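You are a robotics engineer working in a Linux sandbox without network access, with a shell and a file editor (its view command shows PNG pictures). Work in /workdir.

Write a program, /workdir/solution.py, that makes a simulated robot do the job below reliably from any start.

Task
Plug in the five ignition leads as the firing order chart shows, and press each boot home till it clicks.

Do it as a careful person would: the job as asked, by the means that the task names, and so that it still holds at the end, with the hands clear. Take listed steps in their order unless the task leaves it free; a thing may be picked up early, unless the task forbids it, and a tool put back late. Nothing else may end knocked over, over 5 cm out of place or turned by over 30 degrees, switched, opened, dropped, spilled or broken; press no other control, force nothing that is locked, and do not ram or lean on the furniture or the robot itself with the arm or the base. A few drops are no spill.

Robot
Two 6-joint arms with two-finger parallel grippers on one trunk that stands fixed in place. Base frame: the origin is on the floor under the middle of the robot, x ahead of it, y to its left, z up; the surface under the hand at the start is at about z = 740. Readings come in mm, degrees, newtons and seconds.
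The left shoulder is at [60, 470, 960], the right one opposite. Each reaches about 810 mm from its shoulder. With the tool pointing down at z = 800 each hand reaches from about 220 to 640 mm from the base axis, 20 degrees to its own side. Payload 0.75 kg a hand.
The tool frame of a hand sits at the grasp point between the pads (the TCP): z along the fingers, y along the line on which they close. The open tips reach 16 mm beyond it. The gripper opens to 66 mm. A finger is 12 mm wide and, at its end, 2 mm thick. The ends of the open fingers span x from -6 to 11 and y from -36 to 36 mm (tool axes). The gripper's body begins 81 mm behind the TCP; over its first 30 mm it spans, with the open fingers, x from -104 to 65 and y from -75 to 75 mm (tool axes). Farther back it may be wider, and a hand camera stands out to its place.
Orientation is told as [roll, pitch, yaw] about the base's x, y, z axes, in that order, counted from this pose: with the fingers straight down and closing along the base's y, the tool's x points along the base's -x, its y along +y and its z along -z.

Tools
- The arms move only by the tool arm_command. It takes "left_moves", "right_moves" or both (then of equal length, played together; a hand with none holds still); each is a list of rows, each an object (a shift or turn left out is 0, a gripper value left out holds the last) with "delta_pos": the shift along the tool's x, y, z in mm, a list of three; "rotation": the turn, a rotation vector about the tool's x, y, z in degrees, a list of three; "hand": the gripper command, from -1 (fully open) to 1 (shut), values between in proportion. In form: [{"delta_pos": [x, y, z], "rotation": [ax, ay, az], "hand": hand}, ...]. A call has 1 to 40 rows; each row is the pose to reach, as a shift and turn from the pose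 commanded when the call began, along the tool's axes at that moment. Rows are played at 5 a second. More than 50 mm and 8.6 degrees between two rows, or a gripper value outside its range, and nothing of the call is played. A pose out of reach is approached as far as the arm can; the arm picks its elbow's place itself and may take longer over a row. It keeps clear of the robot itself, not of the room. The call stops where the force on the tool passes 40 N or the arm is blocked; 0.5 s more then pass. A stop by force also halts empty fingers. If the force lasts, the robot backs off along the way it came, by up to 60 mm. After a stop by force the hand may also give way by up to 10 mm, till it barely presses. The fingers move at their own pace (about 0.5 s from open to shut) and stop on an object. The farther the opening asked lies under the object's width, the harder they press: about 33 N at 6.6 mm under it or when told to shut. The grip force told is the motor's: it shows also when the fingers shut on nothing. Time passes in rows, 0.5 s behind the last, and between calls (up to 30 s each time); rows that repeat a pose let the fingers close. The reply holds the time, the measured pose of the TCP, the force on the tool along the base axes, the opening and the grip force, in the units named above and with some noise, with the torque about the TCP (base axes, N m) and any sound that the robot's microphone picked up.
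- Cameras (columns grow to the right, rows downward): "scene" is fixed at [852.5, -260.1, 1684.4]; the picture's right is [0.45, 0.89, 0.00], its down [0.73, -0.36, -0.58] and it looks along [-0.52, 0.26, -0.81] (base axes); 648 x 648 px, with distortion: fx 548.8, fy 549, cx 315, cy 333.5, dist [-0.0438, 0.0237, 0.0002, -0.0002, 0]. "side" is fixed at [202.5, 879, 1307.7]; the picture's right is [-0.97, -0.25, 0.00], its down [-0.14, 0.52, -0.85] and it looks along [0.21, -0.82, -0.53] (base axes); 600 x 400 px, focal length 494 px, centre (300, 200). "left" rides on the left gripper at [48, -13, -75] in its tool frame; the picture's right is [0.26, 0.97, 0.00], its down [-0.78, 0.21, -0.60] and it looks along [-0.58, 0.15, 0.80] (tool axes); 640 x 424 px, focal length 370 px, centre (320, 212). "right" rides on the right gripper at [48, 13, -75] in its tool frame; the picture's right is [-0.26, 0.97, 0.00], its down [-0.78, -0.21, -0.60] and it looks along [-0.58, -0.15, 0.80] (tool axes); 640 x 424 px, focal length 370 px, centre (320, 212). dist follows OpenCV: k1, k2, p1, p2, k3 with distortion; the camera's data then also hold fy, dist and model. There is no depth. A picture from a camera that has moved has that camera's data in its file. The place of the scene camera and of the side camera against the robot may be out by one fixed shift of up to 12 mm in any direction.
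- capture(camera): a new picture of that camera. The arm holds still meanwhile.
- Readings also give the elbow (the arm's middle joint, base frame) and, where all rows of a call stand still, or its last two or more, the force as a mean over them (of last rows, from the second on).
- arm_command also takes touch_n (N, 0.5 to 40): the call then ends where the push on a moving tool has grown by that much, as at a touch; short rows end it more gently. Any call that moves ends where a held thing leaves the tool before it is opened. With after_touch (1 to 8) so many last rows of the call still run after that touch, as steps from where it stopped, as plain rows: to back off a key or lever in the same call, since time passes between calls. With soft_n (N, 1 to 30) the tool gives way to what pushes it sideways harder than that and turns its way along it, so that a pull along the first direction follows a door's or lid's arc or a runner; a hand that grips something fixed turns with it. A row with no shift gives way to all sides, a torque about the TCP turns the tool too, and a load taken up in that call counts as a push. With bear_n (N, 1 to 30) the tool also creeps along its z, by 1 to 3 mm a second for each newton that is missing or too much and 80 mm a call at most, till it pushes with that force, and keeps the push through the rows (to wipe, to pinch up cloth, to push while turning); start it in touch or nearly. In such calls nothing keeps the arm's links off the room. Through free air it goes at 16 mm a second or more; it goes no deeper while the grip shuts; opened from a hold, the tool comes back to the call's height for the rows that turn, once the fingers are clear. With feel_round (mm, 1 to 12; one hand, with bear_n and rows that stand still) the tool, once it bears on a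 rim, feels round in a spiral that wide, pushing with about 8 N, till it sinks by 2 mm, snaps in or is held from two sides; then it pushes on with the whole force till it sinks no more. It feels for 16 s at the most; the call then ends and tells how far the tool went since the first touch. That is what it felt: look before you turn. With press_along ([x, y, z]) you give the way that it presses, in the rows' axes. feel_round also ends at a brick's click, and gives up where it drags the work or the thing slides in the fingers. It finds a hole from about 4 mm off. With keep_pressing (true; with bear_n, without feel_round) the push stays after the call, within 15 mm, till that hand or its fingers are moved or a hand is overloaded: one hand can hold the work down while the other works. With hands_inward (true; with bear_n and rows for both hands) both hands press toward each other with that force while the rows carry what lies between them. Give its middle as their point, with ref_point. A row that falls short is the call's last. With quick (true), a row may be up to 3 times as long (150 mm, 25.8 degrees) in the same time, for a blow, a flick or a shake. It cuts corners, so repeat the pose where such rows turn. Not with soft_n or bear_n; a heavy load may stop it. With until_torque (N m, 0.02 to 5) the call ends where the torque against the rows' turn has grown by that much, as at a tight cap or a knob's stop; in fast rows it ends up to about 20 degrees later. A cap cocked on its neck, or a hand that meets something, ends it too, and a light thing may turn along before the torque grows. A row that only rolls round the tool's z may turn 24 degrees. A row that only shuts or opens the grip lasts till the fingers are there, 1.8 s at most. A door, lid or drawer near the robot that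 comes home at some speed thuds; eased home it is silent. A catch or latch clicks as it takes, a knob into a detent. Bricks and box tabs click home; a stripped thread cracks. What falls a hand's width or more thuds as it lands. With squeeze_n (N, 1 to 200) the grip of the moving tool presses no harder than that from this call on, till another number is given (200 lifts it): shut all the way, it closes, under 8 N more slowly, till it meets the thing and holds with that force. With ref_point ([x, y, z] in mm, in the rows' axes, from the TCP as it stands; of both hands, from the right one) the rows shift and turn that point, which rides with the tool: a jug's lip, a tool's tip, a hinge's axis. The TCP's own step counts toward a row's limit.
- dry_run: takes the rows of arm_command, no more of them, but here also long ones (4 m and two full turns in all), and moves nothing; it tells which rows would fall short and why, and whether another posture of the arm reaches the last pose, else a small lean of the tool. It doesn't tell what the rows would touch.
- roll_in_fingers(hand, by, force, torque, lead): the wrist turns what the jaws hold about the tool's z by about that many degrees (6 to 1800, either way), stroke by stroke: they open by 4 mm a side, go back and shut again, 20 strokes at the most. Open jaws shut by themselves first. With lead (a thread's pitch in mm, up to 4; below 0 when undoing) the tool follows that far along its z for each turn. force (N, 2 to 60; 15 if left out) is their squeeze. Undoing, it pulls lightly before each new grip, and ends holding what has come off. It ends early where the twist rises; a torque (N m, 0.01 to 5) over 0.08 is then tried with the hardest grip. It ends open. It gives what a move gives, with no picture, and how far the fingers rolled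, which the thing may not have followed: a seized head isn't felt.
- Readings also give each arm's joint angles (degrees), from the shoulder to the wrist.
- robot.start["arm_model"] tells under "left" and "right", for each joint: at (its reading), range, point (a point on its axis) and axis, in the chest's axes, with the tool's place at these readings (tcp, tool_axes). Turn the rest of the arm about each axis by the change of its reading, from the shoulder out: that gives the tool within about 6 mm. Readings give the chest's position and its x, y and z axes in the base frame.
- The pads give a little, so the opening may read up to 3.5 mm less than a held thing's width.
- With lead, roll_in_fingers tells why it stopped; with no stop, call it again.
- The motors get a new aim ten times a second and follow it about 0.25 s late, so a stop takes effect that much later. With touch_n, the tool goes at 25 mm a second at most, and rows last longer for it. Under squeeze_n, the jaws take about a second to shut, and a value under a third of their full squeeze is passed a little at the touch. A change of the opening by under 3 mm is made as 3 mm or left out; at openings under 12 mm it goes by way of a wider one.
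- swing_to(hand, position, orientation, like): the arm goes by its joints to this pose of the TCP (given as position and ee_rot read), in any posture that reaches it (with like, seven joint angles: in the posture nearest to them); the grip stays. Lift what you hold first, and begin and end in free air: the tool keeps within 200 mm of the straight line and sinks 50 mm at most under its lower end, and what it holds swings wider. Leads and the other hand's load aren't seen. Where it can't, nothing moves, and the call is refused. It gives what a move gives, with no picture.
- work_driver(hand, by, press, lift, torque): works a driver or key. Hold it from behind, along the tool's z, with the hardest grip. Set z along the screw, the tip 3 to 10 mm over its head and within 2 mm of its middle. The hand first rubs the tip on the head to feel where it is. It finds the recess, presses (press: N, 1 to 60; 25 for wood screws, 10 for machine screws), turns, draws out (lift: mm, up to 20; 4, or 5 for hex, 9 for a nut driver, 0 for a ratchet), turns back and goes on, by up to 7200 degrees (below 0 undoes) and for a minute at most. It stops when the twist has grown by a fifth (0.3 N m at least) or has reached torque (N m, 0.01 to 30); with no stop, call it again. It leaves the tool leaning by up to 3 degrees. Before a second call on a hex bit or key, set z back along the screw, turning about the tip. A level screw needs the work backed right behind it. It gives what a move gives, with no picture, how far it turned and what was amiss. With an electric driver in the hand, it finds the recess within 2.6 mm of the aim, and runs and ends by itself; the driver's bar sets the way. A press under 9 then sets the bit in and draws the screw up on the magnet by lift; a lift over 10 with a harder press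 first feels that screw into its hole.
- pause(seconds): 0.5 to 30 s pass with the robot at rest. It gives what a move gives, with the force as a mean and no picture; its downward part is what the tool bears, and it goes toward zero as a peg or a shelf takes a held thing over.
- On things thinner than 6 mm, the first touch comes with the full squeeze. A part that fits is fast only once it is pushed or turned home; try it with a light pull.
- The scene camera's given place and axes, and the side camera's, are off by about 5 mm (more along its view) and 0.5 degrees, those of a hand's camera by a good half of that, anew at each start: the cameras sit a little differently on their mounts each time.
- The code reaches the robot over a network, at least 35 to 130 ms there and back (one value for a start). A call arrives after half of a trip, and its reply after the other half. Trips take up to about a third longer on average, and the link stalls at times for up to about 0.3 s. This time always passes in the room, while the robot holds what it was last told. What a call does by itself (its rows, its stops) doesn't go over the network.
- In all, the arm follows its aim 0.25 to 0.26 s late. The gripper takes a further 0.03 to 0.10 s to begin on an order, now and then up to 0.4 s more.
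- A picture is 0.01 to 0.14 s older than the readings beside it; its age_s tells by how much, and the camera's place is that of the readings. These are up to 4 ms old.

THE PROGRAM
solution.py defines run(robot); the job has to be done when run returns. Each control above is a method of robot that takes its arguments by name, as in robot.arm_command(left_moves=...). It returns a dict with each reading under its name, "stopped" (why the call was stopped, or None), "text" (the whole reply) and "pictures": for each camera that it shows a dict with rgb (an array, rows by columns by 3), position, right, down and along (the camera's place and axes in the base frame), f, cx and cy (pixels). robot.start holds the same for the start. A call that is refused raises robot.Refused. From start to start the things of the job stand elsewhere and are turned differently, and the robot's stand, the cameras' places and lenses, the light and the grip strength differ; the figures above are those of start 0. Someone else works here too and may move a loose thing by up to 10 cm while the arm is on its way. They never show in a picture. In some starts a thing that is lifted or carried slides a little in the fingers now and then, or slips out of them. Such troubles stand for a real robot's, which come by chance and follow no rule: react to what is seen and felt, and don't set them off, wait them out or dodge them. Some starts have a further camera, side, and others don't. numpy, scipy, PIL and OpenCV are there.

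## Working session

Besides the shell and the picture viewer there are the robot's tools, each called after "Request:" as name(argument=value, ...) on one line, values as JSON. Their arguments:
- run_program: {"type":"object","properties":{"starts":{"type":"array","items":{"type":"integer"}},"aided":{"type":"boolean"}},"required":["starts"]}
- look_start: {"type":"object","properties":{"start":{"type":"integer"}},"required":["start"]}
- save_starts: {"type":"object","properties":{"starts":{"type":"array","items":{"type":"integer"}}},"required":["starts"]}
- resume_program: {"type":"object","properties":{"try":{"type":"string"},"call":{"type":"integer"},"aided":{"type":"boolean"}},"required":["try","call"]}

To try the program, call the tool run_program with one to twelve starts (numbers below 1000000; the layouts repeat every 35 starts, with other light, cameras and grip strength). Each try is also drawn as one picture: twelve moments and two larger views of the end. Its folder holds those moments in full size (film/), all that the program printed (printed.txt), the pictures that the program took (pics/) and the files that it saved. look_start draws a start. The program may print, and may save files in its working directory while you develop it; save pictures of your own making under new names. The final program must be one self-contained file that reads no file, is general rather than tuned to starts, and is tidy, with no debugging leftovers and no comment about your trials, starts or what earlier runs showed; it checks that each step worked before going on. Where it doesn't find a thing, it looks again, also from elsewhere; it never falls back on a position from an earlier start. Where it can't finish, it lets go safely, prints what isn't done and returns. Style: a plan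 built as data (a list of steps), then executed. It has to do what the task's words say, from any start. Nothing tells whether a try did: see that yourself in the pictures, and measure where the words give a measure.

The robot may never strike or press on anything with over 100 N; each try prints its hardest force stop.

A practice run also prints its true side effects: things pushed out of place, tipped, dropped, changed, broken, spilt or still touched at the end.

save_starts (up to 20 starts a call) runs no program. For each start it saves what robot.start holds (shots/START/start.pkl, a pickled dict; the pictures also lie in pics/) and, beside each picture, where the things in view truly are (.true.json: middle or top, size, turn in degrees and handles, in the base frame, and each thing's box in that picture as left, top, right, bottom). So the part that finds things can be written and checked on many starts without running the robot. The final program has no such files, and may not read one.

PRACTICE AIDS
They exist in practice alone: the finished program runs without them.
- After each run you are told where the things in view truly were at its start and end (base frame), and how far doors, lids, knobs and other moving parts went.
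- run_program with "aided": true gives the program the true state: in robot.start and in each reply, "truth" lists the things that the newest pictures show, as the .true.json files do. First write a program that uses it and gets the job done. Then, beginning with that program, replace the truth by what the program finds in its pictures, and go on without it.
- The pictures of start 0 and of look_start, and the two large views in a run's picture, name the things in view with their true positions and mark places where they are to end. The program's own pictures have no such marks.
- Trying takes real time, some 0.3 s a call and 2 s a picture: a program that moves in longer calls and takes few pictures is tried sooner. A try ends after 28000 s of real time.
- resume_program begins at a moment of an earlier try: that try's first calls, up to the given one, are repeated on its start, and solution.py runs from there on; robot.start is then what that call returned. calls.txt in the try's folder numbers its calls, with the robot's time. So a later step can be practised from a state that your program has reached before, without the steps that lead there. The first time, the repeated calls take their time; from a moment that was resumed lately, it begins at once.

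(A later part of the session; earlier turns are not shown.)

Request:
run_program(starts=[114,115,116,117,118,119,120,121,123,124,125,612], aided=false)

```text
start 114: the program ran to its end; ended at 1094 s after 595 calls; force stops 0; side effects: none; picture: runs/079_start114/film.png
truly, at the start (base frame, mm): red ignition lead middle [472.0, 302.0, 746.0]; red short boot middle [373.0, 386.0, 748.0], turned 60.0 degrees; red long boot middle [342.0, 340.0, 749.0], turned 53.0 degrees; red ignition lead middle [479.0, 221.0, 746.0]; red short boot middle [352.0, 224.0, 748.0], turned 100.0 degrees; red long boot middle [351.0, 172.0, 749.0], turned 100.0 degrees; red ignition lead middle [568.0, -278.0, 744.0]; red short boot middle [438.0, -283.0, 748.0], turned 120.0 degrees; red long boot middle [453.0, -334.0, 749.0], turned 119.0 degrees; red ignition lead middle [518.0, -399.0, 744.0]; red short boot middle [394.0, -428.0, 748.0], turned 115.0 degrees; red long boot middle [406.0, -480.0, 749.0], turned 114.0 degrees; black ignition lead middle [317.0, -40.0, 744.0]; black short boot middle [275.0, 111.0, 748.0], turned 15.0 degrees; black short boot middle [359.0, -191.0, 748.0], turned -165.0 degrees
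truly, at the end (base frame, mm): red ignition lead middle [495.0, -4.0, 953.0]; red short boot middle [422.0, -16.0, 843.0], turned 170.0 degrees; red long boot middle [558.0, -7.0, 811.0], turned 120.0 degrees; red ignition lead middle [535.0, -31.0, 951.0]; red short boot middle [474.0, 36.0, 843.0], turned 0.0 degrees; red long boot middle [558.0, -92.0, 811.0], turned 63.0 degrees; red ignition lead middle [516.0, 52.0, 947.0]; red short boot middle [422.0, 36.0, 843.0], turned 138.0 degrees; red long boot middle [558.0, 78.0, 811.0], turned 109.0 degrees; red ignition lead middle [523.0, -97.0, 951.0]; red short boot middle [474.0, -16.0, 843.0], turned 73.0 degrees; red long boot middle [558.0, -177.0, 812.0], turned 75.0 degrees; black ignition lead middle [451.0, -62.0, 931.0]; black short boot middle [448.0, 10.0, 843.0], turned 0.0 degrees; black short boot middle [448.0, -140.0, 863.0], turned 64.0 degrees
red lead 1: the lead lies against the chart, and the chart cannot be held
red lead 1: the boot sat badly in the right hand
All five leads are plugged in.

start 115: the program ran to its end; ended at 1070 s after 548 calls; force stops 0; side effects: none; picture: runs/079_start115/film.png
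truly, at the start (base frame, mm): red ignition lead middle [367.0, 418.0, 744.0]; red short boot middle [242.0, 399.0, 748.0], turned 110.0 degrees; red long boot middle [248.0, 346.0, 749.0], turned 110.0 degrees; red ignition lead middle [467.0, 224.0, 744.0]; red short boot middle [346.0, 259.0, 748.0], turned 85.0 degrees; red long boot middle [330.0, 208.0, 749.0], turned 85.0 degrees; red ignition lead middle [463.0, -395.0, 746.0]; red short boot middle [360.0, -325.0, 748.0], turned 67.0 degrees; red long boot middle [337.0, -347.0, 749.0], turned 55.0 degrees; red ignition lead middle [442.0, -465.0, 744.0]; red short boot middle [327.0, -415.0, 748.0], turned 78.0 degrees; red long boot middle [304.0, -458.0, 749.0], turned 77.0 degrees; black ignition lead middle [202.0, 63.0, 744.0]; black short boot middle [206.0, 220.0, 748.0], turned -1.0 degrees; black short boot middle [199.0, -94.0, 748.0], turned 179.0 degrees; firing order chart middle [664.0, -64.0, 873.0], turned -94.0 degrees
truly, at the end (base frame, mm): red ignition lead middle [434.0, -97.0, 949.0]; red short boot middle [374.0, -16.0, 843.0], turned 8.0 degrees; red long boot middle [458.0, -178.0, 811.0], turned 56.0 degrees; red ignition lead middle [395.0, -7.0, 944.0]; red short boot middle [322.0, -16.0, 843.0], turned -105.0 degrees; red long boot middle [458.0, -7.0, 811.0], turned -80.0 degrees; red ignition lead middle [429.0, -28.0, 952.0]; red short boot middle [374.0, 36.0, 843.0], turned 62.0 degrees; red long boot middle [458.0, -93.0, 811.0], turned 97.0 degrees; red ignition lead middle [395.0, 70.0, 951.0]; red short boot middle [322.0, 36.0, 843.0], turned 8.0 degrees; red long boot middle [458.0, 77.0, 811.0], turned -94.0 degrees; black ignition lead middle [348.0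, -61.0, 931.0]; black short boot middle [348.0, 10.0, 843.0], turned -111.0 degrees; black short boot middle [348.0, -140.0, 863.0], turned 101.0 degrees
black lead: the boot sat badly in the left hand
All five leads are plugged in.

start 116: the program ran to its end; ended at 833 s after 464 calls; force stops 0; side effects: none; picture: runs/079_start116/film.png
truly, at the start (base frame, mm): red ignition lead middle [571.0, 401.0, 744.0]; red short boot middle [446.0, 382.0, 748.0], turned 110.0 degrees; red long boot middle [453.0, 329.0, 749.0], turned 110.0 degrees; red ignition lead middle [444.0, 232.0, 744.0]; red short boot middle [318.0, 246.0, 748.0], turned 95.0 degrees; red long boot middle [312.0, 193.0, 749.0], turned 95.0 degrees; red ignition lead middle [524.0, -386.0, 744.0]; red short boot middle [427.0, -305.0, 748.0], turned 61.0 degrees; red long boot middle [392.0, -345.0, 749.0], turned 61.0 degrees; red ignition lead middle [495.0, -481.0, 744.0]; red short boot middle [382.0, -425.0, 748.0], turned 75.0 degrees; red long boot middle [357.0, -473.0, 749.0], turned 75.0 degrees; black ignition lead middle [281.0, -88.0, 744.0]; black short boot middle [274.0, 69.0, 748.0], turned 3.0 degrees; black short boot middle [288.0, -245.0, 748.0], turned -177.0 degrees; firing order chart middle [731.0, -124.0, 873.0], turned -84.0 degrees
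truly, at the end (base frame, mm): red ignition lead middle [487.0, 69.0, 942.0]; red short boot middle [422.0, 36.0, 843.0], turned -144.0 degrees; red long boot middle [558.0, 78.0, 811.0], turned -52.0 degrees; red ignition lead middle [488.0, -2.0, 944.0]; red short boot middle [422.0, -16.0, 843.0], turned -133.0 degrees; red long boot middle [558.0, -7.0, 811.0], turned -60.0 degrees; red ignition lead middle [524.0, -30.0, 953.0]; red short boot middle [474.0, 36.0, 843.0], turned 64.0 degrees; red long boot middle [558.0, -93.0, 811.0], turned 82.0 degrees; red ignition lead middle [524.0, -95.0, 950.0]; red short boot middle [474.0, -16.0, 843.0], turned 94.0 degrees; red long boot middle [558.0, -178.0, 812.0], turned 74.0 degrees; black ignition lead middle [452.0, -62.0, 931.0]; black short boot middle [448.0, 10.0, 843.0], turned 0.0 degrees; black short boot middle [448.0, -140.0, 863.0], turned 46.0 degrees
black lead: the boot has slid in the right hand
All five leads are plugged in.

start 117: the program ran to its end; ended at 905 s after 476 calls; force stops 0; side effects: none; picture: runs/079_start117/film.png
truly, at the start (base frame, mm): red ignition lead middle [500.0, 350.0, 744.0]; red short boot middle [381.0, 307.0, 748.0], turned 122.0 degrees; red long boot middle [399.0, 256.0, 749.0], turned 121.0 degrees; red ignition lead middle [509.0, 177.0, 744.0]; red short boot middle [384.0, 199.0, 748.0], turned 91.0 degrees; red long boot middle [373.0, 147.0, 749.0], turned 91.0 degrees; red ignition lead middle [452.0, -310.0, 748.0]; red short boot middle [321.0, -316.0, 748.0], turned 119.0 degrees; red long boot middle [336.0, -368.0, 749.0], turned 119.0 degrees; red ignition lead middle [552.0, -627.0, 744.0]; red short boot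 middle [472.0, -530.0, 748.0], turned 51.0 degrees; red long boot middle [430.0, -563.0, 749.0], turned 51.0 degrees; black ignition lead middle [294.0, -42.0, 744.0]; black short boot middle [301.0, 115.0, 748.0], turned -3.0 degrees; black short boot middle [286.0, -198.0, 748.0], turned 177.0 degrees
truly, at the end (base frame, mm): red ignition lead middle [533.0, -147.0, 948.0]; red short boot middle [474.0, -66.0, 843.0], turned -67.0 degrees; red long boot middle [558.0, -227.0, 811.0], turned 119.0 degrees; red ignition lead middle [583.0, -46.0, 873.0]; red short boot middle [474.0, -13.0, 844.0], turned -36.0 degrees; red long boot middle [558.0, -142.0, 811.0], turned 127.0 degrees; red ignition lead middle [519.0, -90.0, 942.0]; red short boot middle [422.0, -66.0, 843.0], turned 86.0 degrees; red long boot middle [558.0, -58.0, 812.0], turned 112.0 degrees; red ignition lead middle [496.0, 22.0, 952.0]; red short boot middle [422.0, -14.0, 843.0], turned 23.0 degrees; red long boot middle [558.0, 28.0, 811.0], turned -136.0 degrees; black ignition lead middle [446.0, -112.0, 931.0]; black short boot middle [448.0, -40.0, 843.0], turned -15.0 degrees; black short boot middle [448.0, -190.0, 863.0], turned 170.0 degrees
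red lead 3: the boot has slid in the right hand
All five leads are plugged in.

start 118: the program ran to its end; ended at 1118 s after 644 calls; force stops 0; side effects: none; picture: runs/079_start118/film.png
truly, at the start (base frame, mm): red ignition lead middle [424.0, 325.0, 744.0]; red short boot middle [298.0, 330.0, 748.0], turned 99.0 degrees; red long boot middle [294.0, 277.0, 749.0], turned 99.0 degrees; red ignition lead middle [496.0, 126.0, 748.0]; red short boot middle [389.0, 190.0, 748.0], turned 67.0 degrees; red long boot middle [358.0, 147.0, 749.0], turned 67.0 degrees; red ignition lead middle [501.0, -345.0, 744.0]; red short boot middle [377.0, -319.0, 748.0], turned 89.0 degrees; red long boot middle [365.0, -370.0, 749.0], turned 89.0 degrees; red ignition lead middle [458.0, -509.0, 744.0]; red short boot middle [364.0, -424.0, 748.0], turned 60.0 degrees; red long boot middle [327.0, -463.0, 749.0], turned 59.0 degrees; black ignition lead middle [295.0, -11.0, 744.0]; black short boot middle [277.0, 145.0, 748.0], turned 7.0 degrees; black short boot middle [313.0, -167.0, 748.0], turned -174.0 degrees
truly, at the end (base frame, mm): red ignition lead middle [584.0, -49.0, 886.0]; red short boot middle [474.0, -14.0, 844.0], turned -41.0 degrees; red long boot middle [558.0, -142.0, 811.0], turned 126.0 degrees; red ignition lead middle [530.0, -148.0, 948.0]; red short boot middle [474.0, -66.0, 843.0], turned -67.0 degrees; red long boot middle [558.0, -228.0, 811.0], turned 128.0 degrees; red ignition lead middle [500.0, -85.0, 949.0]; red short boot middle [422.0, -66.0, 843.0], turned 65.0 degrees; red long boot middle [558.0, -58.0, 811.0], turned 113.0 degrees; red ignition lead middle [492.0, 26.0, 950.0]; red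 short boot middle [422.0, -14.0, 843.0], turned 23.0 degrees; red long boot middle [558.0, 28.0, 811.0], turned -96.0 degrees; black ignition lead middle [448.0, -110.0, 931.0]; black short boot middle [448.0, -40.0, 843.0], turned -15.0 degrees; black short boot middle [448.0, -190.0, 863.0], turned 146.0 degrees
red lead 2: the boot slipped out of the right hand
red lead 2: the boot has slid in the right hand
red lead 4: the left arm was stopped: stopped in row 3 (left hand): the held thing left the tool; the commanded pose is now the measured one
All five leads are plugged in.

start 119: the program ran to its end; ended at 921 s after 512 calls; force stops 0; side effects: none; picture: runs/079_start119/film.png
truly, at the start (base frame, mm): red ignition lead middle [479.0, 426.0, 744.0]; red short boot middle [355.0, 402.0, 748.0], turned 112.0 degrees; red long boot middle [364.0, 350.0, 749.0], turned 112.0 degrees; red ignition lead middle [407.0, 290.0, 744.0]; red short boot middle [292.0, 239.0, 748.0], turned 125.0 degrees; red long boot middle [312.0, 189.0, 749.0], turned 125.0 degrees; red ignition lead middle [480.0, -347.0, 746.0]; red short boot middle [362.0, -297.0, 748.0], turned 77.0 degrees; red long boot middle [342.0, -347.0, 749.0], turned 73.0 degrees; red ignition lead middle [483.0, -407.0, 746.0]; red short boot middle [359.0, -405.0, 748.0], turned 102.0 degrees; red long boot middle [353.0, -457.0, 749.0], turned 101.0 degrees; black ignition lead middle [270.0, -74.0, 744.0]; black short boot middle [296.0, 80.0, 748.0], turned -10.0 degrees; black short boot middle [244.0, -229.0, 748.0], turned 170.0 degrees; firing order chart middle [709.0, 18.0, 873.0], turned -84.0 degrees
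truly, at the end (base frame, mm): red ignition lead middle [436.0, 70.0, 944.0]; red short boot middle [372.0, 36.0, 843.0], turned -177.0 degrees; red long boot middle [508.0, 78.0, 811.0], turned -53.0 degrees; red ignition lead middle [441.0, 1.0, 943.0]; red short boot middle [372.0, -16.0, 843.0], turned -160.0 degrees; red long boot middle [508.0, -7.0, 811.0], turned -67.0 degrees; red ignition lead middle [480.0, -27.0, 953.0]; red short boot middle [424.0, 36.0, 843.0], turned 38.0 degrees; red long boot middle [508.0, -93.0, 811.0], turned 88.0 degrees; red ignition lead middle [471.0, -99.0, 950.0]; red short boot middle [424.0, -16.0, 843.0], turned 94.0 degrees; red long boot middle [508.0, -178.0, 811.0], turned 82.0 degrees; black ignition lead middle [395.0, -62.0, 931.0]; black short boot middle [398.0, 10.0, 843.0], turned -32.0 degrees; black short boot middle [398.0, -140.0, 863.0], turned 171.0 degrees
All five leads are plugged in.

start 120: the program ran to its end; ended at 1209 s after 644 calls; force stops 0; side effects: none; picture: runs/079_start120/film.png
truly, at the start (base frame, mm): red ignition lead middle [523.0, 265.0, 746.0]; red short boot middle [459.0, 364.0, 749.0], turned -139.0 degrees; red long boot middle [408.0, 338.0, 749.0], turned -117.0 degrees; red ignition lead middle [477.0, 202.0, 756.0]; red short boot middle [394.0, 211.0, 748.0], turned 53.0 degrees; red long boot middle [352.0, 176.0, 749.0], turned 57.0 degrees; red ignition lead middle [534.0, -265.0, 762.0]; red short boot middle [414.0, -254.0, 749.0], turned -96.0 degrees; red long boot middle [399.0, -276.0, 751.0], turned -83.0 degrees; red ignition lead middle [491.0, -342.0, 744.0]; red short boot middle [367.0, -379.0, 748.0], turned 115.0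 degrees; red long boot middle [387.0, -427.0, 749.0], turned 114.0 degrees; black ignition lead middle [352.0, -67.0, 744.0]; black short boot middle [367.0, 90.0, 748.0], turned -5.0 degrees; black short boot middle [338.0, -223.0, 748.0], turned 174.0 degrees
truly, at the end (base frame, mm): red ignition lead middle [497.0, -11.0, 954.0]; red short boot middle [422.0, -16.0, 843.0], turned 152.0 degrees; red long boot middle [558.0, -8.0, 811.0], turned 120.0 degrees; red ignition lead middle [465.0, -89.0, 917.0]; red short boot middle [474.0, -17.0, 843.0], turned 61.0 degrees; red long boot middle [558.0, -177.0, 811.0], turned 118.0 degrees; red ignition lead middle [503.0, 37.0, 947.0]; red short boot middle [422.0, 36.0, 843.0], turned 173.0 degrees; red long boot middle [558.0, 78.0, 811.0], turned 128.0 degrees; red ignition lead middle [528.0, -27.0, 953.0]; red short boot middle [474.0, 36.0, 843.0], turned 65.0 degrees; red long boot middle [558.0, -93.0, 811.0], turned 83.0 degrees; black ignition lead middle [452.0, -63.0, 931.0]; black short boot middle [448.0, 10.0, 843.0], turned 1.0 degrees; black short boot middle [448.0, -140.0, 863.0], turned 46.0 degrees
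red lead 4: the boot sat badly in the left hand
red lead 4: the boot has slid in the left hand
red lead 1: the boot sat badly in the right hand
All five leads are plugged in.

start 121: the program ran to its end; ended at 1030 s after 526 calls; force stops 0; side effects: none; picture: runs/079_start121/film.png
truly, at the start (base frame, mm): red ignition lead middle [368.0, 333.0, 747.0]; red short boot middle [281.0, 428.0, 748.0], turned 46.0 degrees; red long boot middle [235.0, 378.0, 749.0], turned 53.0 degrees; red ignition lead middle [361.0, 310.0, 749.0]; red short boot middle [249.0, 259.0, 748.0], turned -79.0 degrees; red long boot middle [259.0, 229.0, 753.0], turned -18.0 degrees; red ignition lead middle [457.0, -245.0, 744.0]; red short boot middle [332.0, -223.0, 748.0], turned 92.0 degrees; red long boot middle [322.0, -276.0, 749.0], turned 92.0 degrees; red ignition lead middle [476.0, -497.0, 744.0]; red short boot middle [370.0, -427.0, 748.0], turned 68.0 degrees; red long boot middle [340.0, -471.0, 749.0], turned 68.0 degrees; black ignition lead middle [236.0, -35.0, 744.0]; black short boot middle [266.0, 119.0, 748.0], turned -11.0 degrees; black short boot middle [206.0, -189.0, 748.0], turned 169.0 degrees; firing order chart middle [678.0, -31.0, 873.0], turned -92.0 degrees
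truly, at the end (base frame, mm): red ignition lead middle [435.0, -47.0, 949.0]; red short boot middle [374.0, 34.0, 843.0], turned 22.0 degrees; red long boot middle [458.0, -128.0, 811.0], turned 48.0 degrees; red ignition lead middle [377.0, 136.0, 926.0]; red short boot middle [322.0, 86.0, 843.0], turned -93.0 degrees; red long boot middle [458.0, 128.0, 811.0], turned 127.0 degrees; red ignition lead middle [427.0, 24.0, 953.0]; red short boot middle [374.0, 86.0, 843.0], turned 53.0 degrees; red long boot middle [458.0, -42.0, 811.0], turned 97.0 degrees; red ignition lead middle [396.0, 58.0, 947.0]; red short boot middle [322.0, 34.0, 843.0], turned 98.0 degrees; red long boot middle [458.0, 43.0, 811.0], turned -86.0 degrees; black ignition lead middle [346.0, -10.0, 931.0]; black short boot middle [348.0, 60.0, 843.0], turned -36.0 degrees; black short boot middle [348.0, -90.0, 863.0], turned 103.0 degrees
black lead: the boot sat badly in the right hand
red lead 1: the hanging boot is not to be seen
All five leads are plugged in.

start 123: the program ran to its end; ended at 909 s after 497 calls; force stops 0; side effects: none; picture: runs/079_start123/film.png
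truly, at the start (base frame, mm): red ignition lead middle [466.0, 267.0, 748.0]; red short boot middle [370.0, 356.0, 748.0], turned 59.0 degrees; red long boot middle [329.0, 294.0, 749.0], turned 57.0 degrees; red ignition lead middle [502.0, 251.0, 746.0]; red short boot middle [384.0, 211.0, 748.0], turned 115.0 degrees; red long boot middle [388.0, 177.0, 749.0], turned 114.0 degrees; red ignition lead middle [515.0, -389.0, 744.0]; red short boot middle [429.0, -296.0, 748.0], turned 54.0 degrees; red long boot middle [390.0, -332.0, 749.0], turned 54.0 degrees; red ignition lead middle [503.0, -498.0, 744.0]; red short boot middle [381.0, -464.0, 748.0], turned 86.0 degrees; red long boot middle [366.0, -515.0, 749.0], turned 86.0 degrees; black ignition lead middle [274.0, 23.0, 744.0]; black short boot middle [259.0, 179.0, 748.0], turned 5.0 degrees; black short boot middle [288.0, -134.0, 748.0], turned -175.0 degrees; firing order chart middle [692.0, 23.0, 873.0], turned -84.0 degrees
truly, at the end (base frame, mm): red ignition lead middle [451.0, -18.0, 953.0]; red short boot middle [372.0, -16.0, 843.0], turned 128.0 degrees; red long boot middle [508.0, -7.0, 811.0], turned 112.0 degrees; red ignition lead middle [486.0, -97.0, 949.0]; red short boot middle [424.0, -16.0, 843.0], turned 9.0 degrees; red long boot middle [508.0, -178.0, 811.0], turned 48.0 degrees; red ignition lead middle [471.0, -29.0, 952.0]; red short boot middle [424.0, 36.0, 843.0], turned 115.0 degrees; red long boot middle [508.0, -92.0, 811.0], turned 90.0 degrees; red ignition lead middle [437.0, 83.0, 945.0]; red short boot middle [372.0, 36.0, 843.0], turned 31.0 degrees; red long boot middle [508.0, 78.0, 811.0], turned -57.0 degrees; black ignition lead middle [397.0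, -60.0, 931.0]; black short boot middle [398.0, 10.0, 843.0], turned -23.0 degrees; black short boot middle [398.0, -140.0, 863.0], turned 93.0 degrees
All five leads are plugged in.

start 124: the program ran to its end; ended at 911 s after 498 calls; force stops 0; side effects: none; picture: runs/079_start124/film.png
truly, at the start (base frame, mm): red ignition lead middle [400.0, 356.0, 745.0]; red short boot middle [299.0, 432.0, 748.0], turned 65.0 degrees; red long boot middle [264.0, 390.0, 749.0], turned 66.0 degrees; red ignition lead middle [489.0, 346.0, 749.0]; red short boot middle [376.0, 386.0, 749.0], turned -101.0 degrees; red long boot middle [358.0, 320.0, 754.0], turned -73.0 degrees; red ignition lead middle [384.0, -288.0, 744.0]; red short boot middle [265.0, -247.0, 748.0], turned 81.0 degrees; red long boot middle [245.0, -297.0, 749.0], turned 81.0 degrees; red ignition lead middle [523.0, -424.0, 744.0]; red short boot middle [430.0, -338.0, 748.0], turned 59.0 degrees; red long boot middle [393.0, -376.0, 749.0], turned 59.0 degrees; black ignition lead middle [250.0, -30.0, 744.0]; black short boot middle [235.0, 126.0, 748.0], turned 6.0 degrees; black short boot middle [266.0, -186.0, 748.0], turned -175.0 degrees; firing order chart middle [691.0, 63.0, 873.0], turned -92.0 degrees
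truly, at the end (base frame, mm): red ignition lead middle [485.0, -47.0, 949.0]; red short boot middle [424.0, 34.0, 843.0], turned 22.0 degrees; red long boot middle [508.0, -127.0, 811.0], turned 41.0 degrees; red ignition lead middle [452.0, 36.0, 953.0]; red short boot middle [372.0, 34.0, 843.0], turned 141.0 degrees; red long boot middle [508.0, 42.0, 811.0], turned 98.0 degrees; red ignition lead middle [473.0, 21.0, 953.0]; red short boot middle [424.0, 86.0, 843.0], turned 56.0 degrees; red long boot middle [508.0, -43.0, 811.0], turned 97.0 degrees; red ignition lead middle [443.0, 126.0, 950.0]; red short boot middle [372.0, 86.0, 843.0], turned 38.0 degrees; red long boot middle [508.0, 128.0, 811.0], turned -114.0 degrees; black ignition lead middle [396.0, -11.0, 931.0]; black short boot middle [398.0, 60.0, 843.0], turned -56.0 degrees; black short boot middle [398.0, -90.0, 863.0], turned 57.0 degrees
All five leads are plugged in.

start 125: the program ran to its end; ended at 950 s after 493 calls; force stops 0; side effects: none; picture: runs/079_start125/film.png
truly, at the start (base frame, mm): red ignition lead middle [465.0, 444.0, 744.0]; red short boot middle [338.0, 436.0, 748.0], turned 105.0 degrees; red long boot middle [340.0, 383.0, 749.0], turned 105.0 degrees; red ignition lead middle [349.0, 299.0, 744.0]; red short boot middle [250.0, 373.0, 748.0], turned 60.0 degrees; red long boot middle [213.0, 334.0, 749.0], turned 60.0 degrees; red ignition lead middle [447.0, -185.0, 745.0]; red short boot middle [322.0, -159.0, 748.0], turned 91.0 degrees; red long boot middle [312.0, -217.0, 750.0], turned 82.0 degrees; red ignition lead middle [371.0, -256.0, 746.0]; red short boot middle [251.0, -294.0, 748.0], turned 120.0 degrees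; red long boot middle [266.0, -345.0, 749.0], turned 119.0 degrees; black ignition lead middle [239.0, -45.0, 744.0]; black short boot middle [262.0, 110.0, 748.0], turned -8.0 degrees; black short boot middle [216.0, -201.0, 748.0], turned 171.0 degrees; firing order chart middle [614.0, 75.0, 873.0], turned -91.0 degrees
truly, at the end (base frame, mm): red ignition lead middle [397.0, 159.0, 941.0]; red short boot middle [322.0, 136.0, 843.0], turned -80.0 degrees; red long boot middle [458.0, 178.0, 811.0], turned -53.0 degrees; red ignition lead middle [389.0, 91.0, 951.0]; red short boot middle [322.0, 84.0, 843.0], turned 111.0 degrees; red long boot middle [458.0, 93.0, 811.0], turned -83.0 degrees; red ignition lead middle [426.0, 4.0, 951.0]; red short boot middle [374.0, 84.0, 843.0], turned 46.0 degrees; red long boot middle [458.0, -78.0, 811.0], turned 90.0 degrees; red ignition lead middle [427.0, 73.0, 953.0]; red short boot middle [374.0, 136.0, 843.0], turned 52.0 degrees; red long boot middle [458.0, 7.0, 811.0], turned 97.0 degrees; black ignition lead middle [344.0, 39.0, 931.0]; black short boot middle [348.0, 110.0, 843.0], turned -56.0 degrees; black short boot middle [348.0, -40.0, 863.0], turned 161.0 degrees
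black lead: the right arm was stopped: out of reach
All five leads are plugged in.

start 612: the program ran to its end; ended at 1044 s after 554 calls; force stops 0; side effects: none; picture: runs/079_start612/film.png
truly, at the start (base frame, mm): red ignition lead middle [531.0, 514.0, 744.0]; red short boot middle [405.0, 499.0, 748.0], turned 108.0 degrees; red long boot middle [410.0, 446.0, 749.0], turned 108.0 degrees; red ignition lead middle [498.0, 339.0, 746.0]; red short boot middle [374.0, 363.0, 748.0], turned 91.0 degrees; red long boot middle [363.0, 311.0, 749.0], turned 90.0 degrees; red ignition lead middle [442.0, -242.0, 744.0]; red short boot middle [326.0, -193.0, 748.0], turned 79.0 degrees; red long boot middle [304.0, -242.0, 749.0], turned 78.0 degrees; red ignition lead middle [477.0, -457.0, 744.0]; red short boot middle [382.0, -374.0, 748.0], turned 60.0 degrees; red long boot middle [346.0, -413.0, 749.0], turned 60.0 degrees; black ignition lead middle [268.0, 86.0, 744.0]; black short boot middle [263.0, 243.0, 748.0], turned 2.0 degrees; black short boot middle [274.0, -71.0, 748.0], turned -178.0 degrees
truly, at the end (base frame, mm): red ignition lead middle [440.0, 98.0, 945.0]; red short boot middle [372.0, 84.0, 843.0], turned -159.0 degrees; red long boot middle [508.0, 93.0, 811.0], turned -82.0 degrees; red ignition lead middle [447.0, 167.0, 941.0]; red short boot middle [372.0, 136.0, 843.0], turned -130.0 degrees; red long boot middle [508.0, 178.0, 811.0], turned -53.0 degrees; red ignition lead middle [474.0, 71.0, 952.0]; red short boot middle [424.0, 136.0, 843.0], turned 114.0 degrees; red long boot middle [508.0, 7.0, 812.0], turned 97.0 degrees; red ignition lead middle [476.0, 4.0, 951.0]; red short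 boot middle [424.0, 84.0, 843.0], turned 47.0 degrees; red long boot middle [508.0, -78.0, 812.0], turned 89.0 degrees; black ignition lead middle [396.0, 39.0, 931.0]; black short boot middle [398.0, 110.0, 843.0], turned -16.0 degrees; black short boot middle [398.0, -40.0, 863.0], turned 148.0 degrees
All five leads are plugged in.
```

```bash
cd /workdir; ls runs | tail -15; cmp solution.py dev/final_079.py && echo same; wc -l solution.py; ls runs/079_start612
```

```text
076_start577
077_start402
078_start402
079_start114
079_start115
079_start116
079_start117
079_start118
079_start119
079_start120
079_start121
079_start123
079_start124
079_start125
079_start612
same
2114 solution.py
calls.txt
film
film.png
pics
printed.txt
solution.py
```

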